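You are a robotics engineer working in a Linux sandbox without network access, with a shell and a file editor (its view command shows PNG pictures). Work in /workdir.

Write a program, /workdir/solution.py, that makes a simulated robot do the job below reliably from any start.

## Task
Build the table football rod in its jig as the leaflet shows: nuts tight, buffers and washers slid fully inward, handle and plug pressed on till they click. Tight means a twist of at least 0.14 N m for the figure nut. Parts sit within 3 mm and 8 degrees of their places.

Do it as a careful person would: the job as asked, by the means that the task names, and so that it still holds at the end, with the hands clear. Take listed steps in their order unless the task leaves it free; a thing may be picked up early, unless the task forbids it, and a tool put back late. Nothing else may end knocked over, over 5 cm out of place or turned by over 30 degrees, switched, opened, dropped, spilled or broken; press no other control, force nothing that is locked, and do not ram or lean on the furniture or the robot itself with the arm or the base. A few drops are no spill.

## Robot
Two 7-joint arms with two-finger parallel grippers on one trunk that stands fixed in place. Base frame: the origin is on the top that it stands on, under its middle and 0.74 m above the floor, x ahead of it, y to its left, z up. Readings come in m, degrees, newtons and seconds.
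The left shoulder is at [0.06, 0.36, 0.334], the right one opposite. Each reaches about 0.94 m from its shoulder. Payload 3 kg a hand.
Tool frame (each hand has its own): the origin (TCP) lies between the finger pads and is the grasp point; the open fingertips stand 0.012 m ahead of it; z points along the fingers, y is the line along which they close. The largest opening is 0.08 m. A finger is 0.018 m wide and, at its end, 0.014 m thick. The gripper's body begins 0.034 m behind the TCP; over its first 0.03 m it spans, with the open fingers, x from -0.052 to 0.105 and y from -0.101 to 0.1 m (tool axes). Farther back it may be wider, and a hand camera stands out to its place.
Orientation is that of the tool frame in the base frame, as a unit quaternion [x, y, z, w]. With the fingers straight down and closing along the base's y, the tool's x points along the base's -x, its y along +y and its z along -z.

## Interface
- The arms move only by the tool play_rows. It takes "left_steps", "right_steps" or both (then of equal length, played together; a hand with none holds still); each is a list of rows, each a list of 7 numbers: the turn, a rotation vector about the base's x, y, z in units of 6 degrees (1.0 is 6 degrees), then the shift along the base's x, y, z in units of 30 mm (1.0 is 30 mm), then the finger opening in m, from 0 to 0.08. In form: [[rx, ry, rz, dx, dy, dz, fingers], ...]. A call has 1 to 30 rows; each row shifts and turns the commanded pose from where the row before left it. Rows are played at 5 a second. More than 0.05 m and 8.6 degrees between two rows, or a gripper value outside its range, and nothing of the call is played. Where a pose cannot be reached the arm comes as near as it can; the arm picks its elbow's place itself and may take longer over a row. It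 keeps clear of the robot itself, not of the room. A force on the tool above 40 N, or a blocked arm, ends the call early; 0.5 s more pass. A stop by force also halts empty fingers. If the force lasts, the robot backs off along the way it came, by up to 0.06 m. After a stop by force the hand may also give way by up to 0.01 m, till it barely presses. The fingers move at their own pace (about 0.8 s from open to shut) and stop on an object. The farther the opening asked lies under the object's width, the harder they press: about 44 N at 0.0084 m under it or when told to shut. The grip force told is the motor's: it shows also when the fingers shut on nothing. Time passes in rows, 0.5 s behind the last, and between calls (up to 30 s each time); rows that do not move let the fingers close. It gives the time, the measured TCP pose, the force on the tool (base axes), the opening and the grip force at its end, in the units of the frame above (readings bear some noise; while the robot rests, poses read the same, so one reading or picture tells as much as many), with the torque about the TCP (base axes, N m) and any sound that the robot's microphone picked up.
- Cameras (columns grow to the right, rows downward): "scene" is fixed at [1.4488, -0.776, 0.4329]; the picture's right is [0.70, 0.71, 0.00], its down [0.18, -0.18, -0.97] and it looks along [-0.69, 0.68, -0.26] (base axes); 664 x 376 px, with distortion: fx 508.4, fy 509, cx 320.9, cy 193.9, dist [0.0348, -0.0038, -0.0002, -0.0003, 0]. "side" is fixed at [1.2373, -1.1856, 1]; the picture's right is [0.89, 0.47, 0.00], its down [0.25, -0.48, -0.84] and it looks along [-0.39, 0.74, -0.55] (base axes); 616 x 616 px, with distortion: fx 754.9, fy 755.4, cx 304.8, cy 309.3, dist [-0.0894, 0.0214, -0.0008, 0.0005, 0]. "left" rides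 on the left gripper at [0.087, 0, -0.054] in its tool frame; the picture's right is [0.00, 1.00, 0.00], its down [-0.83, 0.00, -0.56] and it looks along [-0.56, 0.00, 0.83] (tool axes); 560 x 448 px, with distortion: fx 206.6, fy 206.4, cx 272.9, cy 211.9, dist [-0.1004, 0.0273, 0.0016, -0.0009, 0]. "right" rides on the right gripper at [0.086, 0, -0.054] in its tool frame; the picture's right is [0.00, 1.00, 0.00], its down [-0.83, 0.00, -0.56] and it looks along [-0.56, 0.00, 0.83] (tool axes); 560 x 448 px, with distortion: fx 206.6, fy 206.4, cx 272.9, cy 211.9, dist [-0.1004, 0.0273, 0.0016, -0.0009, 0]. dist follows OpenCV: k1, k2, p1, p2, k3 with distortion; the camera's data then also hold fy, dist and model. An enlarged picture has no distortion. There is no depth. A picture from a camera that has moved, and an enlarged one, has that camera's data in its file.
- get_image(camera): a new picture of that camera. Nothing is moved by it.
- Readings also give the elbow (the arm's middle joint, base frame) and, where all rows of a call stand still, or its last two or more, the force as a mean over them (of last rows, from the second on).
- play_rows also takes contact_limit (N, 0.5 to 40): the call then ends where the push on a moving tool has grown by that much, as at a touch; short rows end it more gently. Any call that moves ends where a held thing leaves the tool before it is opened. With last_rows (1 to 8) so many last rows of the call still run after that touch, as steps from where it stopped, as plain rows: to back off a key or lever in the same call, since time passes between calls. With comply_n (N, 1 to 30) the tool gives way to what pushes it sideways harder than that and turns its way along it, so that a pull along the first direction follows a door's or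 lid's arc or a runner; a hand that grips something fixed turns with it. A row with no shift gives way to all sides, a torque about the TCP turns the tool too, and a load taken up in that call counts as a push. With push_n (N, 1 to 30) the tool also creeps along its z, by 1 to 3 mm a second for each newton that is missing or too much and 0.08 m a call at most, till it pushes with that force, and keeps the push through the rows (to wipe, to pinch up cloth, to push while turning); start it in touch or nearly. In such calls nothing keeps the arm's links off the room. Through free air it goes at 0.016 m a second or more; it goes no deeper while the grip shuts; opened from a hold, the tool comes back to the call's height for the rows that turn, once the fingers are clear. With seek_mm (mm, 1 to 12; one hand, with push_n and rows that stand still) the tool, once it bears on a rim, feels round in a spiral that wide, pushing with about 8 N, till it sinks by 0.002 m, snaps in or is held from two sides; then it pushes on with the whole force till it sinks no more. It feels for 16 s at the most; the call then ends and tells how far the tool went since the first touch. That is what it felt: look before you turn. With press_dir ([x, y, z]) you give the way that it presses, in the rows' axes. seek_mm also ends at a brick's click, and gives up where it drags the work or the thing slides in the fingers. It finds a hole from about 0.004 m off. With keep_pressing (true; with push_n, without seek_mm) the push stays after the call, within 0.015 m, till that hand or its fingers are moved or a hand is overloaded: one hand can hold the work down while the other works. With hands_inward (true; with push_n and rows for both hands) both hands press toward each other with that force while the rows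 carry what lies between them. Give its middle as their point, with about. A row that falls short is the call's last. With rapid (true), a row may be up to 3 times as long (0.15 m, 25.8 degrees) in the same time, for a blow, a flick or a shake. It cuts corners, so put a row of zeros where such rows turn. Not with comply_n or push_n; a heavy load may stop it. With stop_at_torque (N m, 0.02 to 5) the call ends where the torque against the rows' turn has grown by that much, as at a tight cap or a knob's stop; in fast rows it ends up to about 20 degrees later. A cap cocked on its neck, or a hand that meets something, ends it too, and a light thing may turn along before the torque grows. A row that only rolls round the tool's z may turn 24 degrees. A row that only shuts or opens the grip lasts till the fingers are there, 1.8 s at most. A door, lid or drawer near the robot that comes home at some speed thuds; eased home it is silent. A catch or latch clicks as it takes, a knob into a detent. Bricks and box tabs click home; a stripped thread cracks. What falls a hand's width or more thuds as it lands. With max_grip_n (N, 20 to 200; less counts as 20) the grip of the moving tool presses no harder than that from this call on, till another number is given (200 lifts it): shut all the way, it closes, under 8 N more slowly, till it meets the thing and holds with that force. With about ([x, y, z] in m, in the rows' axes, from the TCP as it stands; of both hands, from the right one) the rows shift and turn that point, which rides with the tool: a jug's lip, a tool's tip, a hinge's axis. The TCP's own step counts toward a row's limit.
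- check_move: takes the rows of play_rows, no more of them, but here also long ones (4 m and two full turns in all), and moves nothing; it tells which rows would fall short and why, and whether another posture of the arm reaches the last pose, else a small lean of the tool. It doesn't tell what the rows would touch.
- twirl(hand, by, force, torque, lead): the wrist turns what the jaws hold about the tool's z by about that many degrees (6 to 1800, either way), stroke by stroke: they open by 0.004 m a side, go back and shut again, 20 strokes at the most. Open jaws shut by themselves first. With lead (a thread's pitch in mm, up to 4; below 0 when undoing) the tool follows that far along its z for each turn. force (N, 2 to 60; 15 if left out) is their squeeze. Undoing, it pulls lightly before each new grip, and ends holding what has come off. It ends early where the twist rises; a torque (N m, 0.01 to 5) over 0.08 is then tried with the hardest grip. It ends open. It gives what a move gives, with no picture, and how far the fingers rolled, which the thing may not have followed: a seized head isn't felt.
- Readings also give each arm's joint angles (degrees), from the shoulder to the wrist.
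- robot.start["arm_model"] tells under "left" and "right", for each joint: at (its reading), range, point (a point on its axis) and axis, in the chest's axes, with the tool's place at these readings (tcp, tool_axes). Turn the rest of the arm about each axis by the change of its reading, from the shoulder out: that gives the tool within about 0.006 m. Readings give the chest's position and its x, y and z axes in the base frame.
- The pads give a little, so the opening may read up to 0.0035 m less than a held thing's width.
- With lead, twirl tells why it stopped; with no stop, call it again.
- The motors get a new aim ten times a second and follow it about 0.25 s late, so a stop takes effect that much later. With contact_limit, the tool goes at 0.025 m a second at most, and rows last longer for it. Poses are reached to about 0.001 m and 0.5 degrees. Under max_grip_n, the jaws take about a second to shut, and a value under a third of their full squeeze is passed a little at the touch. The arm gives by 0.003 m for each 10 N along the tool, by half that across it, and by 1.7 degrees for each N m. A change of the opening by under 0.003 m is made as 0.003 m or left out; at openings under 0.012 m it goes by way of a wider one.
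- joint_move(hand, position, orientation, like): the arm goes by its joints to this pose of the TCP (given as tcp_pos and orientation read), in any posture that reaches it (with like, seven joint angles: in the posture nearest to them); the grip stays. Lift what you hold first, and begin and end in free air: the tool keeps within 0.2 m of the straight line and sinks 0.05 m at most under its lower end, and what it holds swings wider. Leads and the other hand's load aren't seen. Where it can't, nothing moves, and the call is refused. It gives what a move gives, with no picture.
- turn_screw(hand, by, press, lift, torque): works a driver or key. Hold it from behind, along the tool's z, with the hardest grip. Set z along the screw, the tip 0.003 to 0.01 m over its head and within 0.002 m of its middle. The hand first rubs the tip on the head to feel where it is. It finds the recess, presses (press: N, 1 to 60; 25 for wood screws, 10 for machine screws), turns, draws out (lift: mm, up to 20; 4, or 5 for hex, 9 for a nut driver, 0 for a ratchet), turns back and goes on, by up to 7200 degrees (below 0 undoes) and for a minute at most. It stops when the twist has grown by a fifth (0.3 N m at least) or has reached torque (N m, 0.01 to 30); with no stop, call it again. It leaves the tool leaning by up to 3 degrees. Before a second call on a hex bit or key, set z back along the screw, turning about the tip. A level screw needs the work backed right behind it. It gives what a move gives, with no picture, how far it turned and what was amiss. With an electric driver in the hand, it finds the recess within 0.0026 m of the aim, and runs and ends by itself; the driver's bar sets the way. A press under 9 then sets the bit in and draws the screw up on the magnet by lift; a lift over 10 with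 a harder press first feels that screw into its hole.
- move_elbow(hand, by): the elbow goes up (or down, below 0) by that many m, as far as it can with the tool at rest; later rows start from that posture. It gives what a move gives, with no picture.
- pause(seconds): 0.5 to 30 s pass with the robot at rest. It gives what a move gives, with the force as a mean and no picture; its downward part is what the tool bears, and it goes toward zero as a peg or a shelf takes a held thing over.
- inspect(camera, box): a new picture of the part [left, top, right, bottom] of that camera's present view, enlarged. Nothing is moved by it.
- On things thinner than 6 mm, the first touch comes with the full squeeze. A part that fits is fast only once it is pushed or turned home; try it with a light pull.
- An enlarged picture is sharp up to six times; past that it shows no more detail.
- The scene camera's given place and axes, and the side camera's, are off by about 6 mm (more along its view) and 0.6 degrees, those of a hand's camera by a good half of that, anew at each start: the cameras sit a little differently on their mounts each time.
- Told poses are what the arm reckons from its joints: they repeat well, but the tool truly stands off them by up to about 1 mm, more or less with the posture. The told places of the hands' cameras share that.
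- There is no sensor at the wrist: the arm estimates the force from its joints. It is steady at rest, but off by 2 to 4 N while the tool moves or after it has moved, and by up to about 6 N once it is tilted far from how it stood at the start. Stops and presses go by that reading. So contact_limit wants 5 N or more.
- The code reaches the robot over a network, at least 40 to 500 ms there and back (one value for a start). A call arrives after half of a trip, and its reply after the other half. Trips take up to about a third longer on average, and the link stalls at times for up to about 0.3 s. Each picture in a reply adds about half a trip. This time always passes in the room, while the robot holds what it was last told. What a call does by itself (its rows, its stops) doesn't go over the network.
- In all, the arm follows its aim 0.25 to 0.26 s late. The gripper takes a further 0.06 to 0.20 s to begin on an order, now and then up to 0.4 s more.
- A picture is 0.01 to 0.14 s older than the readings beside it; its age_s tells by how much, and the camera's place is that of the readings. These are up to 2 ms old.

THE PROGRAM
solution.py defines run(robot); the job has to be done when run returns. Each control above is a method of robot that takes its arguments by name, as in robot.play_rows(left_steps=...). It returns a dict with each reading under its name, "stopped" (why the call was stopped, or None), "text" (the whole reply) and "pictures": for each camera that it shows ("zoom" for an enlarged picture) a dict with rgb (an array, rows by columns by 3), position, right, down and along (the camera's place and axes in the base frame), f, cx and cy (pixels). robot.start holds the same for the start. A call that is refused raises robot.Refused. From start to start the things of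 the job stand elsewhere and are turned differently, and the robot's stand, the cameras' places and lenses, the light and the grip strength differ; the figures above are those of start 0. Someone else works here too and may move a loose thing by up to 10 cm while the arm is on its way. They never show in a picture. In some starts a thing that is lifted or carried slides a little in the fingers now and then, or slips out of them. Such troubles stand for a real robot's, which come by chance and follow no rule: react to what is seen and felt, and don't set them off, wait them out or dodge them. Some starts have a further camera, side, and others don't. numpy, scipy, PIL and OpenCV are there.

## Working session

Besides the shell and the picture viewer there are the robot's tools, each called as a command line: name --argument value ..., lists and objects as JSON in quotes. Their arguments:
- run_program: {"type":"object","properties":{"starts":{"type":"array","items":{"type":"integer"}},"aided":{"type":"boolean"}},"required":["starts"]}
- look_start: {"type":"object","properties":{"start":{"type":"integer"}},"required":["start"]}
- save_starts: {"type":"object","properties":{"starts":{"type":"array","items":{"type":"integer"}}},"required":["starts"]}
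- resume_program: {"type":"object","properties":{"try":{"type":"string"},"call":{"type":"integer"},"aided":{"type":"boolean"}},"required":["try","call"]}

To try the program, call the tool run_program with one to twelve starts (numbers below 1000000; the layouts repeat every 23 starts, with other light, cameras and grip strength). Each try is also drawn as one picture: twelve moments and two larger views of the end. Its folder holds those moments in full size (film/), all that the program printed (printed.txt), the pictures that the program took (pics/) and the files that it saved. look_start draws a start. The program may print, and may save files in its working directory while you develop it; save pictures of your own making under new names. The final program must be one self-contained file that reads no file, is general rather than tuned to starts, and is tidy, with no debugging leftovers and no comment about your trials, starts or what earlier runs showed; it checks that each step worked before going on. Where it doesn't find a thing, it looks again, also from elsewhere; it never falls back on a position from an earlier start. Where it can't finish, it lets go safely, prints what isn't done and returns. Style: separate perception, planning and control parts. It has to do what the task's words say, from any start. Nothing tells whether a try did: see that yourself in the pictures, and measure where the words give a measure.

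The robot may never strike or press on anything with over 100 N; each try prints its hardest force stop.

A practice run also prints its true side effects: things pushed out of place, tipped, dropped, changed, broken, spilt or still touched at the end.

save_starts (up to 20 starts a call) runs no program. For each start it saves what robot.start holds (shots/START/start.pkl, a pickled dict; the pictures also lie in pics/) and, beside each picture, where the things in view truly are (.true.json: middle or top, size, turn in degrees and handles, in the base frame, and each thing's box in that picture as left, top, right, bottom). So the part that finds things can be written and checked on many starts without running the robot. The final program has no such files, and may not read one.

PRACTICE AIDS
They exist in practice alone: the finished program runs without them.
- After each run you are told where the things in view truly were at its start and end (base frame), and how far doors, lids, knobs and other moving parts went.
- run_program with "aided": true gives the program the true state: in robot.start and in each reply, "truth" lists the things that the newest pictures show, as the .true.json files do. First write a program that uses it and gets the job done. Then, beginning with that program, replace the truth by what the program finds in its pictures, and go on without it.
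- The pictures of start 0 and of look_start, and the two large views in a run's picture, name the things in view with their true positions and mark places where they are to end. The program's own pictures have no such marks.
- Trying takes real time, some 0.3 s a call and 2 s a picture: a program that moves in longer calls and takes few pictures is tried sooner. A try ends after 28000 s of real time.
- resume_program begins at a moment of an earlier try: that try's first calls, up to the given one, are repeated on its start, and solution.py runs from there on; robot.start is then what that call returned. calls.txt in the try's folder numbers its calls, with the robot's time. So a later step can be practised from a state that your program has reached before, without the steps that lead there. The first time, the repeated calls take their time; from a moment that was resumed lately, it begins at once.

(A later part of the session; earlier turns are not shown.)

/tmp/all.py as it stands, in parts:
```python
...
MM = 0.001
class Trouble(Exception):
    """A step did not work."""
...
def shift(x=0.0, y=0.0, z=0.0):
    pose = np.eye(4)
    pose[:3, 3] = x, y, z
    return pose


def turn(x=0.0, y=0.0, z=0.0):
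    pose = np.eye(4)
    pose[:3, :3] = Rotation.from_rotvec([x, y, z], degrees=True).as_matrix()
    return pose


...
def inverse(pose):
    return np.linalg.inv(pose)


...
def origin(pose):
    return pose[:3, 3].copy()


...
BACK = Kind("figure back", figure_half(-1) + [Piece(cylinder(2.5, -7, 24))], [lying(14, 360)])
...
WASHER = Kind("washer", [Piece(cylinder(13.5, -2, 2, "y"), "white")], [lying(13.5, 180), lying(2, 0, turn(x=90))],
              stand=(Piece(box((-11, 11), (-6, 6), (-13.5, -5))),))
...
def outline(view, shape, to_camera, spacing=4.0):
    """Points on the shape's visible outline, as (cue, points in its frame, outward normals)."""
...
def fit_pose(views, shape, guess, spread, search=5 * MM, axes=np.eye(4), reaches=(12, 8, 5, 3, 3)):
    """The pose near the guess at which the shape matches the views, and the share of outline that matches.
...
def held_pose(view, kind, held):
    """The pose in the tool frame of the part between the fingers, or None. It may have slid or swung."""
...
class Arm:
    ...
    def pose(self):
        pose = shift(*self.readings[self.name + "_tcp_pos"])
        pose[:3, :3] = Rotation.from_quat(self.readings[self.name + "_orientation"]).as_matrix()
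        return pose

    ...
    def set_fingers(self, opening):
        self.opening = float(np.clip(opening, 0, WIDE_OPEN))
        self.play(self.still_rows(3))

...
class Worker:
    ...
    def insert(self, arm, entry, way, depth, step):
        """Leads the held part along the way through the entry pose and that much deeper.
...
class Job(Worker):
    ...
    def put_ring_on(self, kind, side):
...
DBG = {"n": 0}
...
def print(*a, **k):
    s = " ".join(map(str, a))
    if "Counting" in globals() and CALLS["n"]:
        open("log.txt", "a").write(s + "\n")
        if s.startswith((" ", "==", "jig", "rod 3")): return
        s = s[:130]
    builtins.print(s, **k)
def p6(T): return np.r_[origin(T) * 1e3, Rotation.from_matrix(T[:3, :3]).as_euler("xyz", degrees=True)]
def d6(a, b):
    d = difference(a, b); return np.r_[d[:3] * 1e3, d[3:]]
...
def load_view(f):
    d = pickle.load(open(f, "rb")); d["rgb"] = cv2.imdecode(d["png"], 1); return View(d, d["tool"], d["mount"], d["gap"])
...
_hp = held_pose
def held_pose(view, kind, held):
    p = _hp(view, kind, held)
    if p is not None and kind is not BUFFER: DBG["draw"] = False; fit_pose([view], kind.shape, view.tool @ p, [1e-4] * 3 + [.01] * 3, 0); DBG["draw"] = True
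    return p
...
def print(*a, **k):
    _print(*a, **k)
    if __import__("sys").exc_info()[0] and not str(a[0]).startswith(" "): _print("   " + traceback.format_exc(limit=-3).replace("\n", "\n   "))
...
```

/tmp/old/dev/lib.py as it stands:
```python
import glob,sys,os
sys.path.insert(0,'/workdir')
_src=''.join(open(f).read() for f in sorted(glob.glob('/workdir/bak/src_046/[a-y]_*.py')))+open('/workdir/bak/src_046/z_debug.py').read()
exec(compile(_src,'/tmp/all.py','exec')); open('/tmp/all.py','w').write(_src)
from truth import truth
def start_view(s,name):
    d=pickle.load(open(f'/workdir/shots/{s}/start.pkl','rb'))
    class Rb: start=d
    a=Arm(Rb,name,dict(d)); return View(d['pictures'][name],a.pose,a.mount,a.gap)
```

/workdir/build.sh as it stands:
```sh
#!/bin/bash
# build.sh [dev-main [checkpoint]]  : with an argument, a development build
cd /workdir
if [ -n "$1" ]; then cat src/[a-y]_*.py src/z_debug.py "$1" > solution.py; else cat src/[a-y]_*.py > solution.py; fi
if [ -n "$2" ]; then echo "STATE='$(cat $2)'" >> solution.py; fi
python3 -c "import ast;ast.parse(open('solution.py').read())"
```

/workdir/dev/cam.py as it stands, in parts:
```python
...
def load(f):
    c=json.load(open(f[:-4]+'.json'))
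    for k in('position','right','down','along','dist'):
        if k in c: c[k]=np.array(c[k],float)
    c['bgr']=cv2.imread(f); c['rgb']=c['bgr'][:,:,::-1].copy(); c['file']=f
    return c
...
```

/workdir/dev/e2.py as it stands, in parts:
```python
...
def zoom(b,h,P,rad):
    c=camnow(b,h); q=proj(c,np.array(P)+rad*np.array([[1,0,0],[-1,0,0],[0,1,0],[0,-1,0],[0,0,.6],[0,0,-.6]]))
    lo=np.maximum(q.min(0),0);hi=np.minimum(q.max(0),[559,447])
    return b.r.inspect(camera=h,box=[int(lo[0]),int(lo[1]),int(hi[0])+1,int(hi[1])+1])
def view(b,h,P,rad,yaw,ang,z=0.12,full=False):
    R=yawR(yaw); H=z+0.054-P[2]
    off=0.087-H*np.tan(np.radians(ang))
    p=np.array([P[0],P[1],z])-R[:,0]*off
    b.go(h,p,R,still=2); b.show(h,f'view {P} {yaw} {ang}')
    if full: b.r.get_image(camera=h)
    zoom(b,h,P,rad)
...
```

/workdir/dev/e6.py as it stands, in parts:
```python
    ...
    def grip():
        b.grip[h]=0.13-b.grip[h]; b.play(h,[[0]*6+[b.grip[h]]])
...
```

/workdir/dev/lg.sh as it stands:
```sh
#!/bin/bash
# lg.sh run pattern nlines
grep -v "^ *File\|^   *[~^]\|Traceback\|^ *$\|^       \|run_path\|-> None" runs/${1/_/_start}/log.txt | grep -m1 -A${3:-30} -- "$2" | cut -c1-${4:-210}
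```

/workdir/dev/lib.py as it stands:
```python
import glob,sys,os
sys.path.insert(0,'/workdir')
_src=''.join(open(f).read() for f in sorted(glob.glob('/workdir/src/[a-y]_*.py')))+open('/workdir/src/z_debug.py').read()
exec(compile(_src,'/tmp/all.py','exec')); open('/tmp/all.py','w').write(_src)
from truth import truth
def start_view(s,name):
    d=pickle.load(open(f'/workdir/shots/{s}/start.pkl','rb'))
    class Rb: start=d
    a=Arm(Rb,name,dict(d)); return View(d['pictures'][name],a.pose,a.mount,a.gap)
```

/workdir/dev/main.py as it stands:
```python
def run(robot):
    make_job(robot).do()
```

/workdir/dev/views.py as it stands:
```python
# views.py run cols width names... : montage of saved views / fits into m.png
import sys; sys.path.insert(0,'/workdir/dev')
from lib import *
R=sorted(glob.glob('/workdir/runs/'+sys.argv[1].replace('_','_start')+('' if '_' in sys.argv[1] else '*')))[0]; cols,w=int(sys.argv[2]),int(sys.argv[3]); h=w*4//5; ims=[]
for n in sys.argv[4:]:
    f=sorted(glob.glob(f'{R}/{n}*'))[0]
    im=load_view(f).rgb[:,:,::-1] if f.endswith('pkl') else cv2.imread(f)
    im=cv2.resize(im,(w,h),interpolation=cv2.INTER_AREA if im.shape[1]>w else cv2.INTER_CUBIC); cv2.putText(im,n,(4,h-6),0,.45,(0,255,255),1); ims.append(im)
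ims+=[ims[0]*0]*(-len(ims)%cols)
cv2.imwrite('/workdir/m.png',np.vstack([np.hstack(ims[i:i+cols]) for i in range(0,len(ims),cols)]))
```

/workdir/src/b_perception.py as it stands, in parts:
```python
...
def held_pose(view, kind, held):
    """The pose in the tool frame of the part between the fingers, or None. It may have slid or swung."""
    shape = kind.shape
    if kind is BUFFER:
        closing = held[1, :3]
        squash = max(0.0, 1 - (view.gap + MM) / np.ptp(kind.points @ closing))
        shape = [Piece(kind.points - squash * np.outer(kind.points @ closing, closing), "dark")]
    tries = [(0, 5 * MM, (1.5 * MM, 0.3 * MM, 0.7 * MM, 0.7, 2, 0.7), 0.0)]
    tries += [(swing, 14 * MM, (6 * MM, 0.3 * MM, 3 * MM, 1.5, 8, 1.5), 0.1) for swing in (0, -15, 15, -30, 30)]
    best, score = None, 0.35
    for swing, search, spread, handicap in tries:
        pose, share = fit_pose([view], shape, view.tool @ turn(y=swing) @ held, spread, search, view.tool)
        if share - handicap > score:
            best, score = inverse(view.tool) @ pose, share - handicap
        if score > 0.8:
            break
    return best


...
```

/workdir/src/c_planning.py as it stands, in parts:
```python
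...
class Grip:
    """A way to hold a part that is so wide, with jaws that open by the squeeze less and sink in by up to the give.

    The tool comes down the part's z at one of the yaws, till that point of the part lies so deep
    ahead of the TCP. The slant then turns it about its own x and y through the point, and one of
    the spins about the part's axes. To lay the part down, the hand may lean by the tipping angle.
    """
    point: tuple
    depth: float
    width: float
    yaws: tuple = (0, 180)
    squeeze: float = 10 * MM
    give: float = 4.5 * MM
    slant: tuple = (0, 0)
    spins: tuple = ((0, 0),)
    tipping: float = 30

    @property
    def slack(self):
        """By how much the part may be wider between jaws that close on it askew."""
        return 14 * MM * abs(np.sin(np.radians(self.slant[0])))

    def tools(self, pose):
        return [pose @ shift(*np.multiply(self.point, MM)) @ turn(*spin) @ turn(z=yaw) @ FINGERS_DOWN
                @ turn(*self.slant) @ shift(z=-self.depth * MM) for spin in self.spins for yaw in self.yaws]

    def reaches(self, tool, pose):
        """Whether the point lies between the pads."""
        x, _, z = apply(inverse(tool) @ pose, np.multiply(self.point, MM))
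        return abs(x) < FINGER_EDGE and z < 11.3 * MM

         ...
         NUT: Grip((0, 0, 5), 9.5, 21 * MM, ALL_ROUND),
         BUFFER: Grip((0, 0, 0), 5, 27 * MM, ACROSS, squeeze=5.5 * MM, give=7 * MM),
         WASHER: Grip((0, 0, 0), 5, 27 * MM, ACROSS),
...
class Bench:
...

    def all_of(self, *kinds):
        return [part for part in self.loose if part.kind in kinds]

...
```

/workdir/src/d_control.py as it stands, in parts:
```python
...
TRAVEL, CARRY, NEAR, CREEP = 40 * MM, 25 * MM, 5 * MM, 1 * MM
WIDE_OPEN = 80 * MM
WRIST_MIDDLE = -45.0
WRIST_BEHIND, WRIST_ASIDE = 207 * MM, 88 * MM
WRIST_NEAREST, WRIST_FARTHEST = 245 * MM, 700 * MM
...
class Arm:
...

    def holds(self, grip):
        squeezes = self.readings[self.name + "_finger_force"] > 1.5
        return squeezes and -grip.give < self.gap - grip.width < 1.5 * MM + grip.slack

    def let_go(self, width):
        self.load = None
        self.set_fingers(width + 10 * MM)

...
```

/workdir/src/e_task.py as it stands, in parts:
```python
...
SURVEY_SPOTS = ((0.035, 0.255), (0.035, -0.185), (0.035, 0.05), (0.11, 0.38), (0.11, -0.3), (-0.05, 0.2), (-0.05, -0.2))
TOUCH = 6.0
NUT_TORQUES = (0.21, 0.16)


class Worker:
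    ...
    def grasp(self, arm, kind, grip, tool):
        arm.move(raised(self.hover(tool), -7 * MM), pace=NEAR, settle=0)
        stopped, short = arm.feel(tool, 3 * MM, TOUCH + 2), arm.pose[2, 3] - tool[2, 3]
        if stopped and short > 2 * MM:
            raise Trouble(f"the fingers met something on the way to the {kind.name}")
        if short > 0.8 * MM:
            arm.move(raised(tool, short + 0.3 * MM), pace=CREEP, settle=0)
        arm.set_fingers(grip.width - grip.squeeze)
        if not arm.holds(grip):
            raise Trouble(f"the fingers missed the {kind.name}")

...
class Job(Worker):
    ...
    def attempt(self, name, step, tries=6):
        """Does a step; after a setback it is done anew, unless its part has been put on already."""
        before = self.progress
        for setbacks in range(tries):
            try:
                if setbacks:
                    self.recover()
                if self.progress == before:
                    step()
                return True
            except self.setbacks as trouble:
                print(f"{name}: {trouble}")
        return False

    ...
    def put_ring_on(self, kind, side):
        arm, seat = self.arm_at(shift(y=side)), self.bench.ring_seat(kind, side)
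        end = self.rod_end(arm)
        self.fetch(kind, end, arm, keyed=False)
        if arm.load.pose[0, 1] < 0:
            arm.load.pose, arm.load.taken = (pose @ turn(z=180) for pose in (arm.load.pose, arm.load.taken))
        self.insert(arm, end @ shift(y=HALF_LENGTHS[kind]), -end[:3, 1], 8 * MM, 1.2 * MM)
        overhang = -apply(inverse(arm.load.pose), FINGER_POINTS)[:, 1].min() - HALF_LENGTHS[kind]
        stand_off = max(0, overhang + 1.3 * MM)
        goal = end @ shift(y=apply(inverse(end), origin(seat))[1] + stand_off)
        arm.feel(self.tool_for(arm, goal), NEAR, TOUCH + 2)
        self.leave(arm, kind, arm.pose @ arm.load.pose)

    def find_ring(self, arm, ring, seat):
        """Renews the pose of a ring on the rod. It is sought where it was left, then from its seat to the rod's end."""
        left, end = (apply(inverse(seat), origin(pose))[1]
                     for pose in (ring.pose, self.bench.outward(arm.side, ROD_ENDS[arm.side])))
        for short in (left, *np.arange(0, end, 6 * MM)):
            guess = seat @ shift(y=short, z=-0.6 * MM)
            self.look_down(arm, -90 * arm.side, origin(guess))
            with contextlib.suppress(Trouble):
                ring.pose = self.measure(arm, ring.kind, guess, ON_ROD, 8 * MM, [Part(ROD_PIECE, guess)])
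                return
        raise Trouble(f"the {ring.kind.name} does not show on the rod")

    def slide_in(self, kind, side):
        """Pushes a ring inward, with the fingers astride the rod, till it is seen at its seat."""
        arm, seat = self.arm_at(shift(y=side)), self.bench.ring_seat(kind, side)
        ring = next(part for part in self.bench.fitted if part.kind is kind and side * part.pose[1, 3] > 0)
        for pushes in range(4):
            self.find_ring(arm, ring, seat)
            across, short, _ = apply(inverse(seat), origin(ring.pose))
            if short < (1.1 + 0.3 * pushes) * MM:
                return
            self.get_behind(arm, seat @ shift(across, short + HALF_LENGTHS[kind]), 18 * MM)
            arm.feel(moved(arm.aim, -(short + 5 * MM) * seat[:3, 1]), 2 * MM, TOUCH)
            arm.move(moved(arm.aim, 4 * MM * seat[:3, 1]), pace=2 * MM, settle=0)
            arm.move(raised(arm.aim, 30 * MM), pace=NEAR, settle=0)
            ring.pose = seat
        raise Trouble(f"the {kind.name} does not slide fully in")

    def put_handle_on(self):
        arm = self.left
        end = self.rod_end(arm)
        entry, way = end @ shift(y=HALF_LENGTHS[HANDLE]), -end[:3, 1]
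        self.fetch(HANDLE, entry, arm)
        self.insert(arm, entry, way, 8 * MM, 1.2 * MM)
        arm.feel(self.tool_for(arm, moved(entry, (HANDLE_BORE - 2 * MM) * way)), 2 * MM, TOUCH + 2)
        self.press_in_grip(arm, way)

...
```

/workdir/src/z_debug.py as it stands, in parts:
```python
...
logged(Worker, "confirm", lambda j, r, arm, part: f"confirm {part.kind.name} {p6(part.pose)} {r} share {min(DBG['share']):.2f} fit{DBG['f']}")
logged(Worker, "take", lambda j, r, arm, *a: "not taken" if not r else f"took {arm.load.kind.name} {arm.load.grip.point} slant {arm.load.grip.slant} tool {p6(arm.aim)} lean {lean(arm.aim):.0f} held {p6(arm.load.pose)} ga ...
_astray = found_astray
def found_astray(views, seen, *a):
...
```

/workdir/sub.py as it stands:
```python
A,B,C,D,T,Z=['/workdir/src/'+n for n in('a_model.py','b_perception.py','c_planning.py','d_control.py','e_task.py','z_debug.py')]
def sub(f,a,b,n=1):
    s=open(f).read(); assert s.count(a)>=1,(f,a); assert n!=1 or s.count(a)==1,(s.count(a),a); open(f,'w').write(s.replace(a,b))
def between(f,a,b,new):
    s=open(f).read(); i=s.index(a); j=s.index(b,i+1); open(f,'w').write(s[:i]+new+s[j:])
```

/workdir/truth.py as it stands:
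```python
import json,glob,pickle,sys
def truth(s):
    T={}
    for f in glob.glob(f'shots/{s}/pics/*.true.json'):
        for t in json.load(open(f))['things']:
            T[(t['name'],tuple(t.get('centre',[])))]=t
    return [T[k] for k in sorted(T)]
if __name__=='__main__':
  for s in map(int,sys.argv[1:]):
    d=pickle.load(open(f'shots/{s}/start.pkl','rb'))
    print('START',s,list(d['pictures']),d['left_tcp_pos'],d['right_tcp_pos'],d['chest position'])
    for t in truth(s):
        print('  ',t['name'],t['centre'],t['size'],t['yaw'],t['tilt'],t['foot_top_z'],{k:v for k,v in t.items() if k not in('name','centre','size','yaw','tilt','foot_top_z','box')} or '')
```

```bash
cd /workdir; python3 - <<'EOF'
import sys; sys.path.insert(0,'/workdir')
from sub import *
sub(C,'''    """A way to hold a part that is so wide, with jaws that open by the squeeze less and sink in by up to the give.
''','''    """A way to hold a part that is so wide, and perhaps soft, with jaws that open by the squeeze less.
''')
sub(C,'''    give: float = 4.5 * MM
''','''    soft: bool = False
''')
sub(C,"ACROSS, squeeze=5.5 * MM, give=7 * MM),","ACROSS, squeeze=2.7 * MM, soft=True),")
sub(D,'''WIDE_OPEN = 80 * MM
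''','''WIDE_OPEN = 80 * MM
MOST_SQUASH, LIGHTEST_GRIP = 2.45 * MM, 2.5
''')
between(D,'''    def holds(self, grip):''','''    def let_go''','''    def close_on(self, grip):
        """Closes the fingers on a part. On a soft one they try till they hold it and yet leave it round."""
        opening = grip.width - grip.squeeze
        self.set_fingers(opening)
        for _ in range(6 if grip.soft else 0):
            squashed = self.gap < grip.width - MOST_SQUASH
            if self.grip_force > LIGHTEST_GRIP and not squashed:
                return
            opening += 0.5 * MM if squashed else -0.5 * MM
            self.set_fingers(grip.width + 4 * MM)
            self.set_fingers(opening)

    def holds(self, grip):
        return self.grip_force > 1.5 and -4.5 * MM < self.gap - grip.width < 1.5 * MM + grip.slack

''')
sub(D,'''    @property
    def force(self):''','''    @property
    def grip_force(self):
        return self.readings[self.name + "_finger_force"]

    @property
    def force(self):''')
sub(T,'''        arm.set_fingers(grip.width - grip.squeeze)
        if not arm.holds(grip):''','''        arm.close_on(grip)
        if not arm.holds(grip):''')
sub(T,'''            arm.set_fingers(grip.width - grip.squeeze)
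            catches''','''            arm.close_on(grip)
            catches''')
sub(T,'''TOUCH = 6.0
''','''TOUCH = 6.0
# The rod has some end play, so only a part that has gone this far is surely on it.
SURELY_ON = 14 * MM
''')
sub(T,"-end[:3, 1], 8 * MM, 1.2 * MM)","-end[:3, 1], SURELY_ON, 1.2 * MM)")
sub(T,"self.insert(arm, entry, way, 8 * MM, 1.2 * MM)","self.insert(arm, entry, way, SURELY_ON, 1.2 * MM)")
sub(T,"if self.progress == before:","if self.progress <= before:")
sub(T,'''        raise Trouble(f"the {ring.kind.name} does not show on the rod")''','''        self.bench.fitted.remove(ring)
        self.bench.fallen[ring.kind] = ring.pose
        raise Trouble(f"the {ring.kind.name} does not show on the rod")''')
sub(T,'''        ring = next(part for part in self.bench.fitted if part.kind is kind and side * part.pose[1, 3] > 0)
        for pushes''','''        if not self.bench.ring_on(kind, side):
            self.put_ring_on(kind, side)
        ring = self.bench.ring_on(kind, side)
        for pushes''')
sub(C,'''    def all_of(self, *kinds):''','''    def ring_on(self, kind, side):
        """The ring of that kind that has been put on from that side, or None."""
        return next((part for part in self.fitted if part.kind is kind and side * part.pose[1, 3] > 0), None)

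    def all_of(self, *kinds):''')
sub(Z,'''gap {arm.gap*1e3:.1f}")
_astray''','''F{arm.grip_force:.1f} asked {arm.opening*1e3:.1f} gap {arm.gap*1e3:.1f}")
_astray''')
EOF
grep -n "over\b.*40\|above 40\|force" runs/059_start238/log.txt | head -5 | cut -c1-250; dev/lg.sh 059_238 "== figure back 1" 12 200; dev/lg.sh 059_238 "== figure back 3" 60 170 | grep -v "candidate\|^jig\|^  [a-z ]*[0-9]" | head -44
```

```text
51:   [163 play_rows t=262.5] stopped in row 14 (left hand): the force on the tool passed its limit at 40 N (the readings are from after the stop); the commanded pose is now the measured one
== figure back 1 (call 70 t 100.6 v39 fit21)
   confirm figure back [ 602.27 -224.97   22.89   -0.      0.05   -0.03] True share 0.98 fit22
   feel right at [ 603.5 -224.8   23.1] short [-0.23 -0.17  0.29] F [-1.2  1.3  2.7] 
   took figure back (1, 0, -7) slant (0, 0) tool [ 603.29 -224.97   38.4  -180.     -0.05  179.98] lean 0 held [   1.     0.     0.5 -180.     0.  -180. ] gap 29.5
   measure nest [ 456.34 -154.82   40.91   -0.      0.01    0.04] d [-0.09  0.22  0.   -0.    0.01 -0.  ] share 0.95 fit23
   feel right at [ 456.2 -155.    68.5] short [ 0.14  0.18 -0.09] F [-0.8  0.9  0.8] 
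   load [ 458.74 -154.99   69.26    0.25   28.1    -0.02] held [  -2.54    0.01   -0.76 -179.75  -28.1  -179.87] gap 29.5 F [-0.8  0.9  0.8] share 0.92 fit29
figure back 1: the figure back has swung too far in the fingers
   load [ 602.88 -224.87   66.98   -1.92   -0.39    0.35] held [ -3.9    0.    -1.41 178.74 -27.62 179.61] gap 29.5 F [-1.1  1.   0.2] share 0.80 fit35
   [86 play_rows t=138.3] stopped in row 7 (right hand): touch; 
   feel right at [ 599.8 -224.5   36.9] short [ -0.33  -0.38 -11.95] F [-0.8  0.5  2.7] STOP
   confirm figure back [ 607.77 -223.92   22.87   -0.      0.1    -1.26] False share 0.99 fit36
   laid down at None
== figure back 3 (call 155 t 246.1 v74 fit64)
   confirm figure front [443.54 217.96   8.93  -0.    -0.03  13.7 ] True share 0.92 fit65
   [163 play_rows t=262.5] stopped in row 14 (left hand): the force on the tool passed its limit at 40 N (the readings are from after the stop); the commanded pose is now
   feel left at [444.8 217.8  21.5] short [-0.3   0.39  0.43] F [ 0.5 -0.2 -0.4] STOP
   took figure front [ 1.  0. 10.] slant (0, 0) tool [ 444.5   218.2    36.9   180.      0.03 -166.3 ] lean 0 held [  1.  -0.  13. 180.   0. 180.] gap 29.5
   load [519.31 271.73  50.48  -0.23   1.49  -0.03] held [   1.79   -0.11   13.22  180.     -1.49 -179.98] gap 29.5 F [-0.6 -0.8 -0.8] share 0.95 fit66
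   feel left at [521.  272.2  22.8] short [ 0.44 -0.09 -0.63] F [ 0.6 -0.6 -0.6] 
   confirm figure front [519.71 272.16   8.93   0.    -0.03   0.08] True share 1.00 fit67
   laid down at [520.   272.     8.91   0.     0.     0.  ]
   confirm figure back [602.7  -85.07  22.9    0.     0.04  -0.07] True share 1.00 fit68
   feel left at [604.  -84.8  23.9] short [-0.3  -0.27 -0.5 ] F [-0.8  1.4 -0.3] 
   took figure back (1, 0, -7) slant (0, 0) tool [603.74 -85.06  38.45 180.    -0.04 179.93] lean 0 held [   1.     0.     0.5 -180.     0.  -180. ] gap 29.3
   [181 play_rows t=298.4] stopped in row 4 (left hand): the held thing left the tool; the commanded pose is now the measured one
figure back 3: a move was stopped: stopped in row 4 (left hand): the held thing left the tool; the commanded pose is now the measured one
   confirm figure back [602.15 -85.56  22.92  -0.     0.01  -0.22] True share 1.00 fit86
   feel left at [603.  -85.7  22.6] short [0.15 0.14 0.82] F [-0.2  0.8 -0.3] 
   took figure back (1, 0, -7) slant (0, 0) tool [603.2  -85.53  38.4  180.    -0.01 179.78] lean 0 held [  1.    0.    0.5 180.    0.  180. ] gap 29.3
   measure nest [455.99 144.91  41.05   0.     0.     0.  ] d [-0.22 -0.06  0.14  0.    0.   -0.04] share 0.94 fit87
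   feel left at [455.7 144.4  68.6] short [ 0.29  0.51 -0.05] F [-0.1  0.9 -0.3] 
   load [454.32 144.25  68.78  -0.07  -0.31   0.21] held [   1.38   -0.14   -0.19  179.93    0.19 -179.98] gap 29.3 F [-0.1  0.9 -0.3] share 0.93 fit88
   feel left at [456.4 144.8  55. ] short [-0.03  0.25 -0.64] F [-0.5 -0.4 -0.1] 
   load [457.82 144.66  56.81   0.13  32.05   0.22] held [  -1.42   -0.14   -1.8  -179.87  -32.17 -179.99] gap 29.3 F [-0.5 -0.4 -0.1] share 1.00 fit94
   load [457.62 145.36  69.68   0.22  31.99   0.22] held [  -1.33   -0.15   -1.78 -179.78  -32.1  -179.99] gap 29.3 F [-0.7  0.  -0.9] share 0.98 fit95
figure back 3: the figure back has swung too far in the fingers
   load [601.04 -86.02  63.26  -0.22 -27.06   0.02] held [   1.37   -0.12    0.07 -179.99   -2.74 -179.97] gap 29.3 F [ 0.5  1.3 -1.2] share 0.71 fit101
   [232 play_rows t=384.1] stopped in row 12 (left hand): touch; 
   feel left at [604.1 -85.5  23.9] short [-0.59  0.06 -0.85] F [-0.3  1.1  0.6] STOP
   confirm figure back [603.58 -85.77  22.93  -0.     0.02  -0.39] True share 1.00 fit102
   laid down at None
   confirm figure back [603.14 -85.59  22.92  -0.     0.06  -0.38] True share 1.00 fit120
   feel left at [604.2 -85.6  23.4] short [-0.06  0.01  0.02] F [-0.1  0.9 -0.4] 
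   took figure back (1, 0, -7) slant (0, 0) tool [ 604.16  -85.59   38.4  -180.     -0.05  179.62] lean 0 held [  1.   -0.    0.5 180.    0.  180. ] gap 29.5
   measure nest [456.09 144.76  41.05   0.     0.     0.1 ] d [-0.12 -0.2   0.14  0.    0.    0.06] share 0.94 fit121
   feel left at [456.1 144.8  68.6] short [-0.01 -0.04 -0.05] F [-0.6  0.3 -0.2] 
   load [454.83 144.64  68.53  -0.14   0.25   0.1 ] held [   1.27   -0.15    0.08  179.97   -0.13 -179.76] gap 29.5 F [-0.6  0.3 -0.2] share 0.90 fit122
   feel left at [456.3 144.8  55.4] short [ 0.06  0.12 -0.77] F [-1.1  0.5  0.4] 
   load [457.7  144.65  56.95   0.19  32.07   0.15] held [  -1.41   -0.15   -1.54 -179.95  -32.53 -179.73] gap 29.5 F [-1.1  0.5  0.4] share 0.97 fit128
   load [457.85 144.55  69.8    0.01  32.21   0.24] held [  -1.56   -0.15   -1.59  179.74  -32.67 -179.75] gap 29.5 F [ 0.7  1.5 -1.7] share 0.90 fit129
figure back 3: the figure back has swung too far in the fingers
   load [602.97 -85.6   61.29   0.54 -28.41  -0.53] held [   1.96   -0.13    2.34 -179.97   -1.49 -179.95] gap 29.3 F [0.7 2.2 0.4] share 1.00 fit134
   feel left at [604.9 -85.9  25.8] short [ 0.13  0.43 -0.49] F [ 0.2  0.8 -0.3] 
   confirm figure back [603.2  -85.76  22.92  -0.     0.07  -0.42] True share 1.00 fit135
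   laid down at None
   confirm figure back [603.44 -85.96  22.91  -0.     0.09  -0.57] True share 1.00 fit153
```

```bash
cd /workdir/dev; python3 views.py 059_238 3 500 fit024 fit029 fit088 fit089 fit094 fit123; grep -c "swung too far" ../runs/0[45]*/log.txt | grep -v ":0"
```

```text
../runs/041_start119/log.txt:3
../runs/059_start238/log.txt:9
```

View /workdir/m.png

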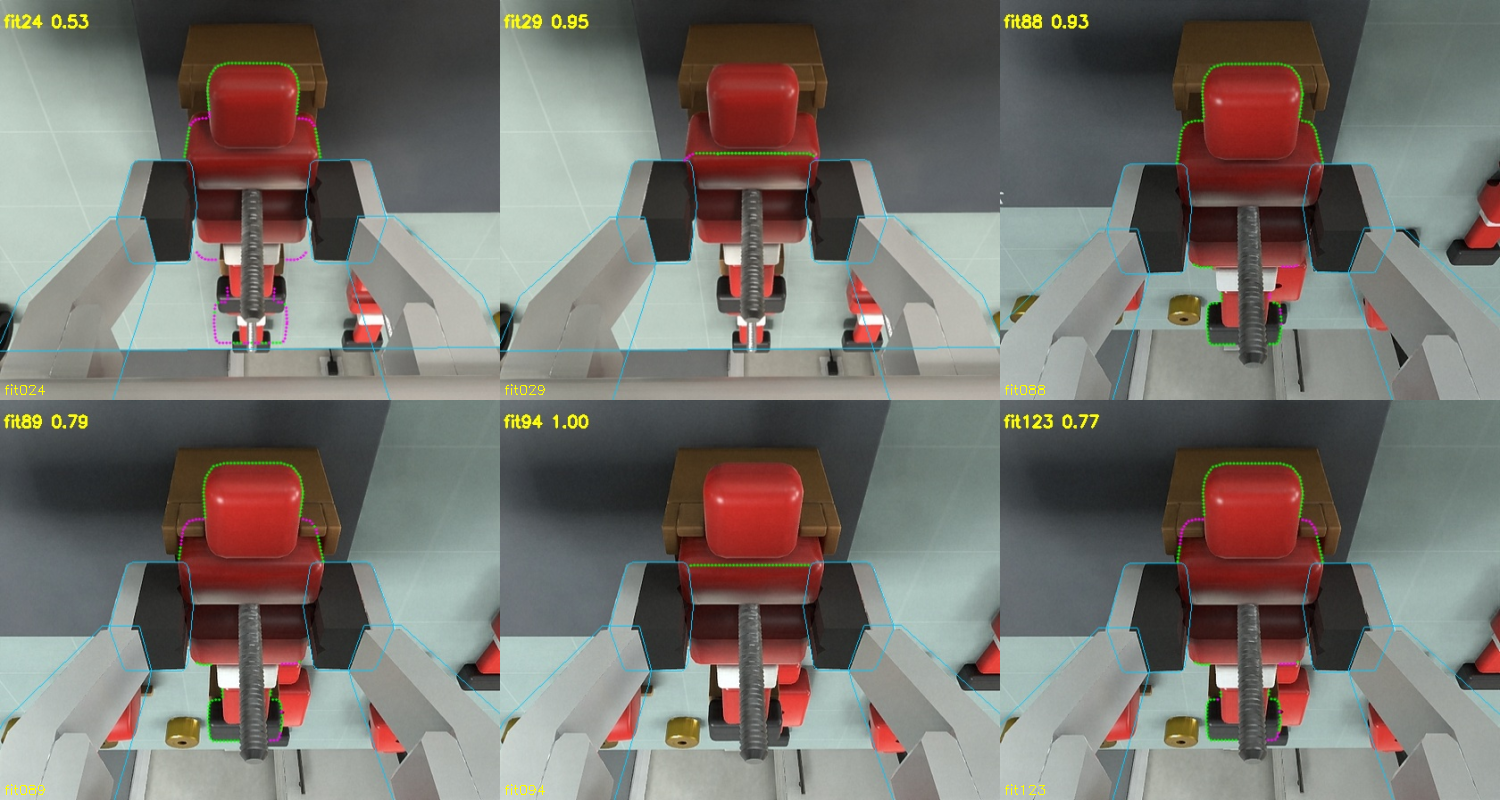

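```bash
cd /workdir; python3 - <<'EOF'
import sys; sys.path.insert(0,'/workdir')
from sub import *
between(B,'''    tries = [(0, 5 * MM''','''        if share - handicap > score:''','''
    def extent(pose):
        return sum(len(points) for _, points, _ in outline(view, shape, inverse(view.camera) @ pose))

    tries = [(0, 5 * MM, (1.5 * MM, 0.3 * MM, 0.7 * MM, 0.7, 2, 0.7), 0.0)]
    tries += [(swing, 14 * MM, (6 * MM, 0.3 * MM, 3 * MM, 1.5, 8, 1.5), 0.1) for swing in (0, -15, 15, -30, 30)]
    best, score, enough = None, 0.35, max(1, 0.7 * extent(view.tool @ held))
    for swing, search, spread, handicap in tries:
        pose, share = fit_pose([view], shape, view.tool @ turn(y=swing) @ held, spread, search, view.tool)
        share *= min(1, extent(pose) / enough)
''')
sub(B,'''    """The pose in the tool frame of the part between the fingers, or None. It may have slid or swung."""''','''    """The pose in the tool frame of the part between the fingers, or None.

    It may have slid or swung. A pose in which little of the outline would show proves little.
    """''')
EOF
cat > dev/held2.py <<'EOF'
from lib import *
import re
DBG['draw']=False
R='/workdir/runs/059_start238'
held=shift(1e-3,0,.5e-3)@turn(y=180)
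for f in sorted(glob.glob(R+'/v*zoom.pkl')):
    n=int(f.split('/v')[-1][:3])
    if not 39<n<175: continue
    d=pickle.load(open(f,'rb'))
    if not .029<d['gap']<.030 or d['tool'][2,3]>.075 or d['tool'][1,3]>.2: continue
    v=load_view(f); p=_hp(v,BACK,held)
    print(n, origin(v.tool)*1e3, None if p is None else p6(p), None if p is None else round(fit_pose([v],BACK.shape,v.tool@p,[1e-4]*3+[.01]*3,0)[1],2))
EOF
cd dev; python3 held2.py | head -20
```

```text
Traceback (most recent call last):
  File "/workdir/dev/held2.py", line 11, in <module>
    v=load_view(f); p=_hp(v,BACK,held)
                      ^^^
NameError: name '_hp' is not defined
```

```bash
cd /workdir/dev; sed -i 's/p=_hp(/DBG["draw"]=False; p=held_pose(/; s/^    print(n,/    DBG["draw"]=False; print(n,/' held2.py; python3 held2.py | head -20; cd ..; grep -n "def held_pose" -A28 src/b_perception.py
```

```text
42 [ 456.2 -155.    68.5] [   0.71    0.14    0.38 -179.92   -0.21 -179.56] 0.53
43 [ 600.1 -224.9   63.9] [   0.61    0.25    3.04 -179.9    -5.16 -179.76] 1.0
67 [ 456.3 -154.9   68.3] [   0.92    0.24    0.78 -179.97   -0.31 -179.66] 0.91
68 [ 456.6 -155.    55.8] [   0.97    0.23    0.77  179.97   -0.27 -179.68] 0.89
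72 [456.3  -4.4  68.5] [   0.99    0.21    0.63 -179.92   -0.4  -179.77] 0.97
73 [456.5  -4.4  55.7] [   1.01    0.22    0.62  179.99   -0.44 -179.77] 0.92
100 [455.7 144.4  68.6] [   1.38   -0.14   -0.19  179.93    0.19 -179.98] 0.93
101 [456.4 144.8  55. ] [   1.4    -0.12   -0.17  179.87    0.23 -179.98] 0.79
102 [456.3 145.5  67.9] [   1.51   -0.11   -0.28  179.95    0.23 -179.97] 0.88
103 [602.2 -85.9  64. ] [   1.48   -0.11   -0.32  179.97    0.12 -180.  ] 0.99
126 [456.1 144.8  68.6] [   1.27   -0.15    0.08  179.97   -0.13 -179.76] 0.9
127 [456.3 144.8  55.4] [   1.3    -0.13    0.06  179.89   -0.12 -179.79] 0.78
128 [456.3 144.7  68.2] [   1.34   -0.13   -0.03  179.97   -0.11 -179.77] 0.87
129 [603.5 -85.5  64.3] [   2.14   -0.12    2.13  179.95   -1.6  -179.95] 1.0
152 [456.4 144.8  68.3] [  1.57  -0.16   0.35 180.    -0.13 179.92] 0.9
153 [456.5 145.1  55.6] [  1.56  -0.13   0.37 179.95  -0.12 179.92] 0.82
216:def held_pose(view, kind, held):
217-    """The pose in the tool frame of the part between the fingers, or None.
218-
219-    It may have slid or swung. A pose in which little of the outline would show proves little.
220-    """
221-    shape = kind.shape
222-    if kind is BUFFER:
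223-        closing = held[1, :3]
224-        squash = max(0.0, 1 - (view.gap + MM) / np.ptp(kind.points @ closing))
225-        shape = [Piece(kind.points - squash * np.outer(kind.points @ closing, closing), "dark")]
226-
227-    def extent(pose):
228-        return sum(len(points) for _, points, _ in outline(view, shape, inverse(view.camera) @ pose))
229-
230-    tries = [(0, 5 * MM, (1.5 * MM, 0.3 * MM, 0.7 * MM, 0.7, 2, 0.7), 0.0)]
231-    tries += [(swing, 14 * MM, (6 * MM, 0.3 * MM, 3 * MM, 1.5, 8, 1.5), 0.1) for swing in (0, -15, 15, -30, 30)]
232-    best, score, enough = None, 0.35, max(1, 0.7 * extent(view.tool @ held))
233-    for swing, search, spread, handicap in tries:
234-        pose, share = fit_pose([view], shape, view.tool @ turn(y=swing) @ held, spread, search, view.tool)
235-        share *= min(1, extent(pose) / enough)
236-        if share - handicap > score:
237-            best, score = inverse(view.tool) @ pose, share - handicap
238-        if score > 0.8:
239-            break
240-    return best
241-
242-
243-def calibrate(views, nest):
244-    """The camera's true mount, and the nest's pose, from views of a nest at different wrist angles."""
```

```bash
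cd /workdir/dev; cat > held3.py <<'EOF'
from lib import *
DBG['draw']=False
v=load_view(glob.glob('/workdir/runs/059_start238/v042*')[0]); held=shift(1e-3,0,.5e-3)@turn(y=180)
for search,spread in ((14*MM,(6*MM,.3*MM,3*MM,1.5,8,1.5)),(5*MM,(3*MM,.3*MM,2*MM,1,4,1))):
  for sw in (0,-7,7,-15,15,-22,22,-30,30):
    p,s=fit_pose([v],BACK.shape,v.tool@turn(y=sw)@held,spread,search,v.tool)
    print(search,sw,p6(inverse(v.tool)@p),round(s,2),sum(len(q) for _,q,_ in outline(v,BACK.shape,inverse(v.camera)@p)))
EOF
python3 held3.py
```

```text
0.014 0 [   0.62    0.01    0.49 -179.99   -0.19 -179.25] 0.51 148
0.014 -7 [   1.17    0.06   -3.79 -179.95    8.03 -179.34] 0.52 119
0.014 7 [   0.7     0.22    3.06 -179.81   -5.05 -179.74] 1.0 128
0.014 -15 [   0.81    0.06   -1.3  -179.86    3.04 -179.37] 0.52 129
0.014 15 [  -0.09    0.16    3.16 -179.62  -16.23 -179.94] 0.6 88
0.014 -22 [   0.98    0.07   -3.62  180.      8.18 -179.33] 0.5 121
0.014 22 [   1.28   -0.02    4.81  179.92  -20.6  -179.63] 0.54 81
0.014 -30 [   0.75    0.05   -3.38  179.97    8.35 -179.33] 0.48 120
0.014 30 [  -2.54    0.01   -0.76 -179.75  -28.1  -179.87] 0.95 59
0.005 0 [   0.71    0.09    0.58 -179.92   -0.58 -179.43] 0.53 148
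0.005 -7 [   0.07    0.06   -2.68 -179.97    8.74 -179.64] 0.39 123
0.005 7 [   0.84    0.22    2.93 -179.86   -5.11 -179.75] 1.0 128
0.005 -15 [  -0.28    0.03   -1.65 -179.96    7.24 -179.57] 0.35 122
0.005 15 [   1.19    0.02    1.52 -179.86  -15.99  179.78] 0.49 89
0.005 -22 [ -3.16  -0.1   -1.13 179.7   19.7  179.31] 0.29 109
0.005 22 [   4.07   -0.06    2.19 -179.94  -21.34  179.87] 0.41 80
0.005 -30 [ -3.49  -0.08  -1.36 179.67  28.97 179.49] 0.18 113
0.005 30 [  -0.68    0.01   -1.19 -179.85  -31.52 -179.95] 0.9 40
```

```bash
cd /workdir; python3 - <<'EOF'
import sys; sys.path.insert(0,'/workdir')
from sub import *
sub(B,'''    tries += [(swing, 14 * MM, (6 * MM, 0.3 * MM, 3 * MM, 1.5, 8, 1.5), 0.1) for swing in (0, -15, 15, -30, 30)]''','''    tries += [(swing, 14 * MM, (6 * MM, 0.3 * MM, 3 * MM, 1.5, 8, 1.5), 0.1)
              for swing in (0, -6, 6, -12, 12, -20, 20, -30, 30)]''')
EOF
cd dev; cat > held4.py <<'EOF'
from lib import *
import time
DBG['draw']=False
out=[]
t0=time.time()
for R in sorted(glob.glob('/workdir/runs/05[49]_start*')):
  L=open(R+'/log.txt').read()
  import re
  steps=[(m[1],int(m[2])) for m in re.finditer(r'== (.*) \(call \d+ t [\d.]+ v(\d+)',L)]
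  for (name,a),(_,b) in zip(steps,steps[1:]):
    if name not in('right washer','left washer'): continue
    for n in range(a+1,b+1):
        f=glob.glob(f'{R}/v{n:03d}*')[0]; d=pickle.load(open(f,'rb'))
        if not .025<d['gap']<.026: continue
        v=load_view(f); held=shift(0,0,5e-3)@turn(x=180)@turn(z=90)
        DBG['draw']=False; p=held_pose(v,WASHER,held); DBG['draw']=False
        s=None if p is None else fit_pose([v],WASHER.shape,v.tool@p,[1e-4]*3+[.01]*3,0)[1]
        out.append((R[-12:],n,None if p is None else d6(p,held),s))
print(len(out),time.time()-t0, np.sort([o[3] or 0 for o in out]).round(2)[:20])
for o in out:
    if o[2] is None or abs(o[2][:3]).max()>1.2 or abs(o[2][3:]).max()>2: print(o)
EOF
python3 held4.py
```

```text
78 12.165973901748657 [0.48 0.56 0.65 0.66 0.68 0.7  0.7  0.71 0.71 0.72 0.74 0.74 0.74 0.74 0.75 0.75 0.76 0.76 0.76 0.76]
```

```bash
cd /workdir; ./build.sh dev/main.py runs/054_start88/ck_371.txt; echo 'DBG["to"]="sliding the left buffer in"' >> solution.py
```

```text
(no output)
```

resume_program --try "054_start88" --call 371

```text
start 88: the program ran to its end; ended at 1190 s after 39 calls; force stops 0; side effects: none; picture: runs/061_start88/film.png
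truly, at the start (base frame, m): figure back middle [0.62, -0.225, 0.028], turned 90.0 degrees; figure front middle [0.507, 0.297, 0.016], turned 63.0 degrees; figure back middle [0.62, -0.155, 0.028], turned 90.0 degrees; figure front middle [0.641, 0.281, 0.016], turned 60.0 degrees; figure back middle [0.62, -0.085, 0.028], turned 90.0 degrees; figure front middle [0.404, 0.268, 0.016], turned -170.0 degrees; football rod middle [0.361, 0.065, 0.035], turned 180.0 degrees; rod buffer middle [0.651, -0.315, 0.022], turned 180.0 degrees; rod washer middle [0.578, -0.315, 0.022], turned 0.0 degrees; rod buffer middle [0.581, 0.445, 0.022], turned 180.0 degrees; rod washer middle [0.578, 0.375, 0.022], turned 0.0 degrees; figure nut middle [0.66, 0.01, 0.014], turned 90.0 degrees; figure nut middle [0.66, 0.06, 0.014], turned 90.0 degrees; figure nut middle [0.66, 0.11, 0.014], turned 90.0 degrees; rod handle middle [0.651, 0.43, 0.025], turned 180.0 degrees; handle plug middle [0.596, 0.081, 0.022], turned -124.0 degrees
truly, at the end (base frame, m): figure back middle [0.472, -0.156, 0.06], turned 90.0 degrees; figure front middle [0.472, -0.156, 0.062], turned 90.0 degrees; figure back middle [0.472, -0.005, 0.06], turned 90.0 degrees; figure front middle [0.472, -0.006, 0.062], turned 90.0 degrees; figure back middle [0.472, 0.144, 0.06], turned 90.0 degrees; figure front middle [0.472, 0.145, 0.062], turned 90.0 degrees; football rod middle [0.454, 0.049, 0.055], turned 0.0 degrees; rod buffer middle [0.454, -0.188, 0.054], turned -180.0 degrees; rod washer middle [0.578, -0.315, 0.022], turned 0.0 degrees; rod buffer middle [0.454, 0.175, 0.054], turned -180.0 degrees; rod washer middle [0.578, 0.375, 0.022], turned 0.0 degrees; figure nut middle [0.455, -0.156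, 0.074], turned 59.0 degrees; figure nut middle [0.455, -0.005, 0.074], turned 69.0 degrees; figure nut middle [0.454, 0.144, 0.074], turned 67.0 degrees; rod handle middle [0.651, 0.43, 0.025], turned 180.0 degrees; handle plug middle [0.595, 0.081, 0.022], turned -150.0 degrees
The rod is built.
```

```bash
cd /workdir; dev/lg.sh 061_88 "== left buffer" 30 200; ./build.sh dev/main.py runs/059_start241/ck_431.txt; echo 'DBG["to"]="sliding the left buffer in"' >> solution.py
```

```text
== left buffer (call 371 t 1119.1 v121 fit110)
   measure figure [454.61 145.22  54.97   0.02  -0.04   1.34] d [-0.91  0.52 -0.15  0.02 -0.04  1.48] share 0.91 fit111
   measure rod [454.59 328.13  54.41  -0.08  -0.     0.13] d [-1.37  0.42 -0.72 -0.08 -0.    0.27] share 1.00 fit112
   rod end [454.59 365.22  54.29  -0.18   0.     0.01]
   confirm buffer [581.23 445.06  22.62  -0.    -0.     0.02] True share 1.00 fit113
   feel left at [581.4 444.8  27.6] short [-0.17  0.26  0.02] F [ 0.2 -0.2 -1.9] 
   [390 play_rows t=1147.3] stopped in row 3 (left hand): the held thing left the tool; the commanded pose is now the measured one
   took buffer (0, 0, 0) slant (0, 0) tool [ 581.2   445.1    42.6  -180.     -0.     90.02] lean 0 held [  -0.   -0.    5. -180.    0.   90.] F4.7 asked 24.8 gap 25.4
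   feel left at [454.8 381.8  59.8] short [-0.21  0.44 -0.56] F [ 1.1  0.5 -2.2] 
   load [454.64 381.67  54.9    0.44  -0.15   0.06] held [  -0.1    -0.18    4.9  -179.23   -0.01   89.94] gap 25.4 F [ 1.1  0.5 -2.2] share 1.00 fit114
   feel left at [455.1 362.5  59.1] short [-0.34 -0.09  0.1 ] F [ 0.6  0.9 -1.2] 
   load [454.91 362.54  54.33  -0.54  -0.06   0.26] held [   0.12   -0.2     4.77 -179.49   -0.01   89.74] gap 26.2 F [ 0.6  0.9 -1.2] share 1.00 fit115
   feel left at [454.7 174.5  59.6] short [0.11 0.4  0.05] F [ 1.6  1.3 -0.8] 
== sliding the left buffer in (call 403 t 1178.8 v128 fit115)
   measure buffer [454.59 174.79  54.4   -0.08  -0.     0.2 ] d [-1.01  0.26 -0.12 -0.08 -0.    0.34] share 0.77 fit116
The rod is built.
```

resume_program --try "059_start241" --call 431

```text
start 241: the program ran to its end; ended at 1374 s after 145 calls; force stops 0; side effects: none; picture: runs/062_start241/film.png
truly, at the start (base frame, m): figure back middle [0.619, -0.225, 0.028], turned 90.0 degrees; figure front middle [0.532, 0.327, 0.016], turned -87.0 degrees; figure back middle [0.619, -0.155, 0.028], turned 90.0 degrees; figure front middle [0.562, 0.228, 0.016], turned -97.0 degrees; figure back middle [0.619, -0.085, 0.028], turned 90.0 degrees; figure front middle [0.4, 0.293, 0.016], turned 15.0 degrees; football rod middle [0.361, 0.065, 0.035], turned 180.0 degrees; rod buffer middle [0.651, -0.315, 0.022], turned 180.0 degrees; rod washer middle [0.578, -0.315, 0.022], turned 0.0 degrees; rod buffer middle [0.581, 0.445, 0.022], turned 180.0 degrees; rod washer middle [0.579, 0.375, 0.022], turned 0.0 degrees; figure nut middle [0.66, 0.01, 0.014], turned 90.0 degrees; figure nut middle [0.66, 0.06, 0.014], turned 90.0 degrees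; figure nut middle [0.66, 0.11, 0.014], turned 90.0 degrees; rod handle middle [0.651, 0.43, 0.025], turned 180.0 degrees; handle plug middle [0.596, 0.081, 0.022], turned -124.0 degrees
truly, at the end (base frame, m): figure back middle [0.472, -0.156, 0.06], turned 90.0 degrees; figure front middle [0.472, -0.006, 0.062], turned 90.0 degrees; figure back middle [0.472, -0.006, 0.06], turned 90.0 degrees; figure front middle [0.471, -0.156, 0.062], turned 91.0 degrees; figure back middle [0.472, 0.144, 0.06], turned 90.0 degrees; figure front middle [0.472, 0.145, 0.062], turned 90.0 degrees; football rod middle [0.455, 0.048, 0.055], turned 180.0 degrees; rod buffer middle [0.454, -0.189, 0.054], turned 180.0 degrees; rod washer middle [0.578, -0.315, 0.022], turned 0.0 degrees; rod buffer middle [0.455, 0.174, 0.054], turned 180.0 degrees; rod washer middle [0.579, 0.375, 0.022], turned 0.0 degrees; figure nut middle [0.454, -0.156, 0.074], turned 57.0 degrees; figure nut middle [0.455, -0.006, 0.074], turned 61.0 degrees; figure nut middle [0.455, 0.144, 0.074], turned 68.0 degrees; rod handle middle [0.651, 0.43, 0.025], turned 180.0 degrees; handle plug middle [0.595, 0.081, 0.022], turned -152.0 degrees
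sliding the left buffer in: the buffer does not show on the rod
The rod is built.
```

```bash
cd /workdir; dev/lg.sh 062_241 "== sliding the left buffer" 50 200
```

```text
== sliding the left buffer in (call 431 t 1151.0 v144 fit130)
sliding the left buffer in: the buffer does not show on the rod
  candidate washer [ 579.58 -319.39] -> washer 0.63 fit 169
   closer buffer [455.33 370.77  33.99  -0.3   -0.25  -0.47] -> [452.21 374.23  20.01  90.    -0.    -0.  ] share 1.00 8.6s v191 fit172
jig [455.81  -5.08  40.99   0.     0.    -0.04]
  handle 651.2,429.6,-0; plug 595.6,79.8,-1; washer 579.0,374.7,-0; washer 577.9,-310.8,-2; buffer 452.2,374.2,0 t90
   measure figure [454.59 144.89  54.74  -0.03  -0.04   0.27] d [-0.32 -0.03 -0.25 -0.03 -0.04  0.31] share 0.90 fit173
   measure rod [455.66 327.03  54.09  -0.04  -0.    -0.19] d [ 0.63 -0.89 -0.9  -0.04 -0.   -0.15] share 0.89 fit174
   rod end [455.89 364.89  53.96  -0.2    0.    -0.34]
   confirm buffer [452.65 374.02  20.07  89.99  -0.01  -0.  ] True share 1.00 fit175
   feel left at [451.5 375.1  24.6] short [-0.09  0.16 -0.31] F [ 0.4  1.  -1.7] 
   took buffer (0, 0, 0) slant (0, 60) tool [432.6  382.12  39.32 179.99  30.02 135.  ] lean 30 held [   0.6    -0.      4.53 -120.      0.    -90.  ] F5.7 asked 24.3 gap 25.5
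   load [409.95 409.83  61.18  30.36  -0.06 -44.91] held [   1.39   -0.      4.53 -119.5     0.03  -90.01] gap 25.5 F [-2.5  0.9 -0.8] share 0.90 fit176
   feel left at [412.9 412.5  29.4] short [-0.3   0.1  -0.26] F [-0.6  2.7 -1.7] 
   confirm buffer [417.72 413.47  22.48   0.01   0.   -48.08] False share 1.00 fit177
   laid down at [416.   416.    22.49   0.     0.   -45.  ]
   confirm buffer [417.41 413.53  22.44   0.01   0.   -48.02] True share 1.00 fit178
   feel left at [417.4 413.3  28.8] short [ 0.01  0.23 -0.  ] F [ 0.   0.8 -0.6] 
   took buffer (0, 0, 0) slant (0, 0) tool [ 417.42  413.48   43.82 -180.      0.01 -138.02] lean 0 held [   0.     -0.      6.36 -180.      0.    -90.  ] F2.7 asked 24.3 gap 25.5
   feel left at [456.4 381.8  60. ] short [-0.41  0.11  0.26] F [-0.3 -1.1 -0.9] 
   load [456.44 381.34  53.47   0.6    0.08  -0.05] held [  -0.44    0.05    6.53 -179.16    0.     89.97] gap 25.5 F [-0.3 -1.1 -0.9] share 0.97 fit179
   feel left at [455.7 362.8  60.7] short [ 0.12 -0.36 -0.21] F [ 0.7  0.8 -1.4] 
   load [455.75 362.42  54.28  -1.12  -0.    -0.32] held [  -0.25    0.05    6.43 -179.98    0.     89.99] gap 25.8 F [ 0.7  0.8 -1.4] share 1.00 fit180
   feel left at [454.8 175.   61. ] short [-0.08  0.2   0.06] F [-0.5  1.2  0. ] 
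   measure buffer [454.91 174.34  54.23  -0.17  -0.    -0.5 ] d [-0.03 -0.34 -0.16 -0.17 -0.   -0.46] share 0.67 fit181
The rod is built.
```

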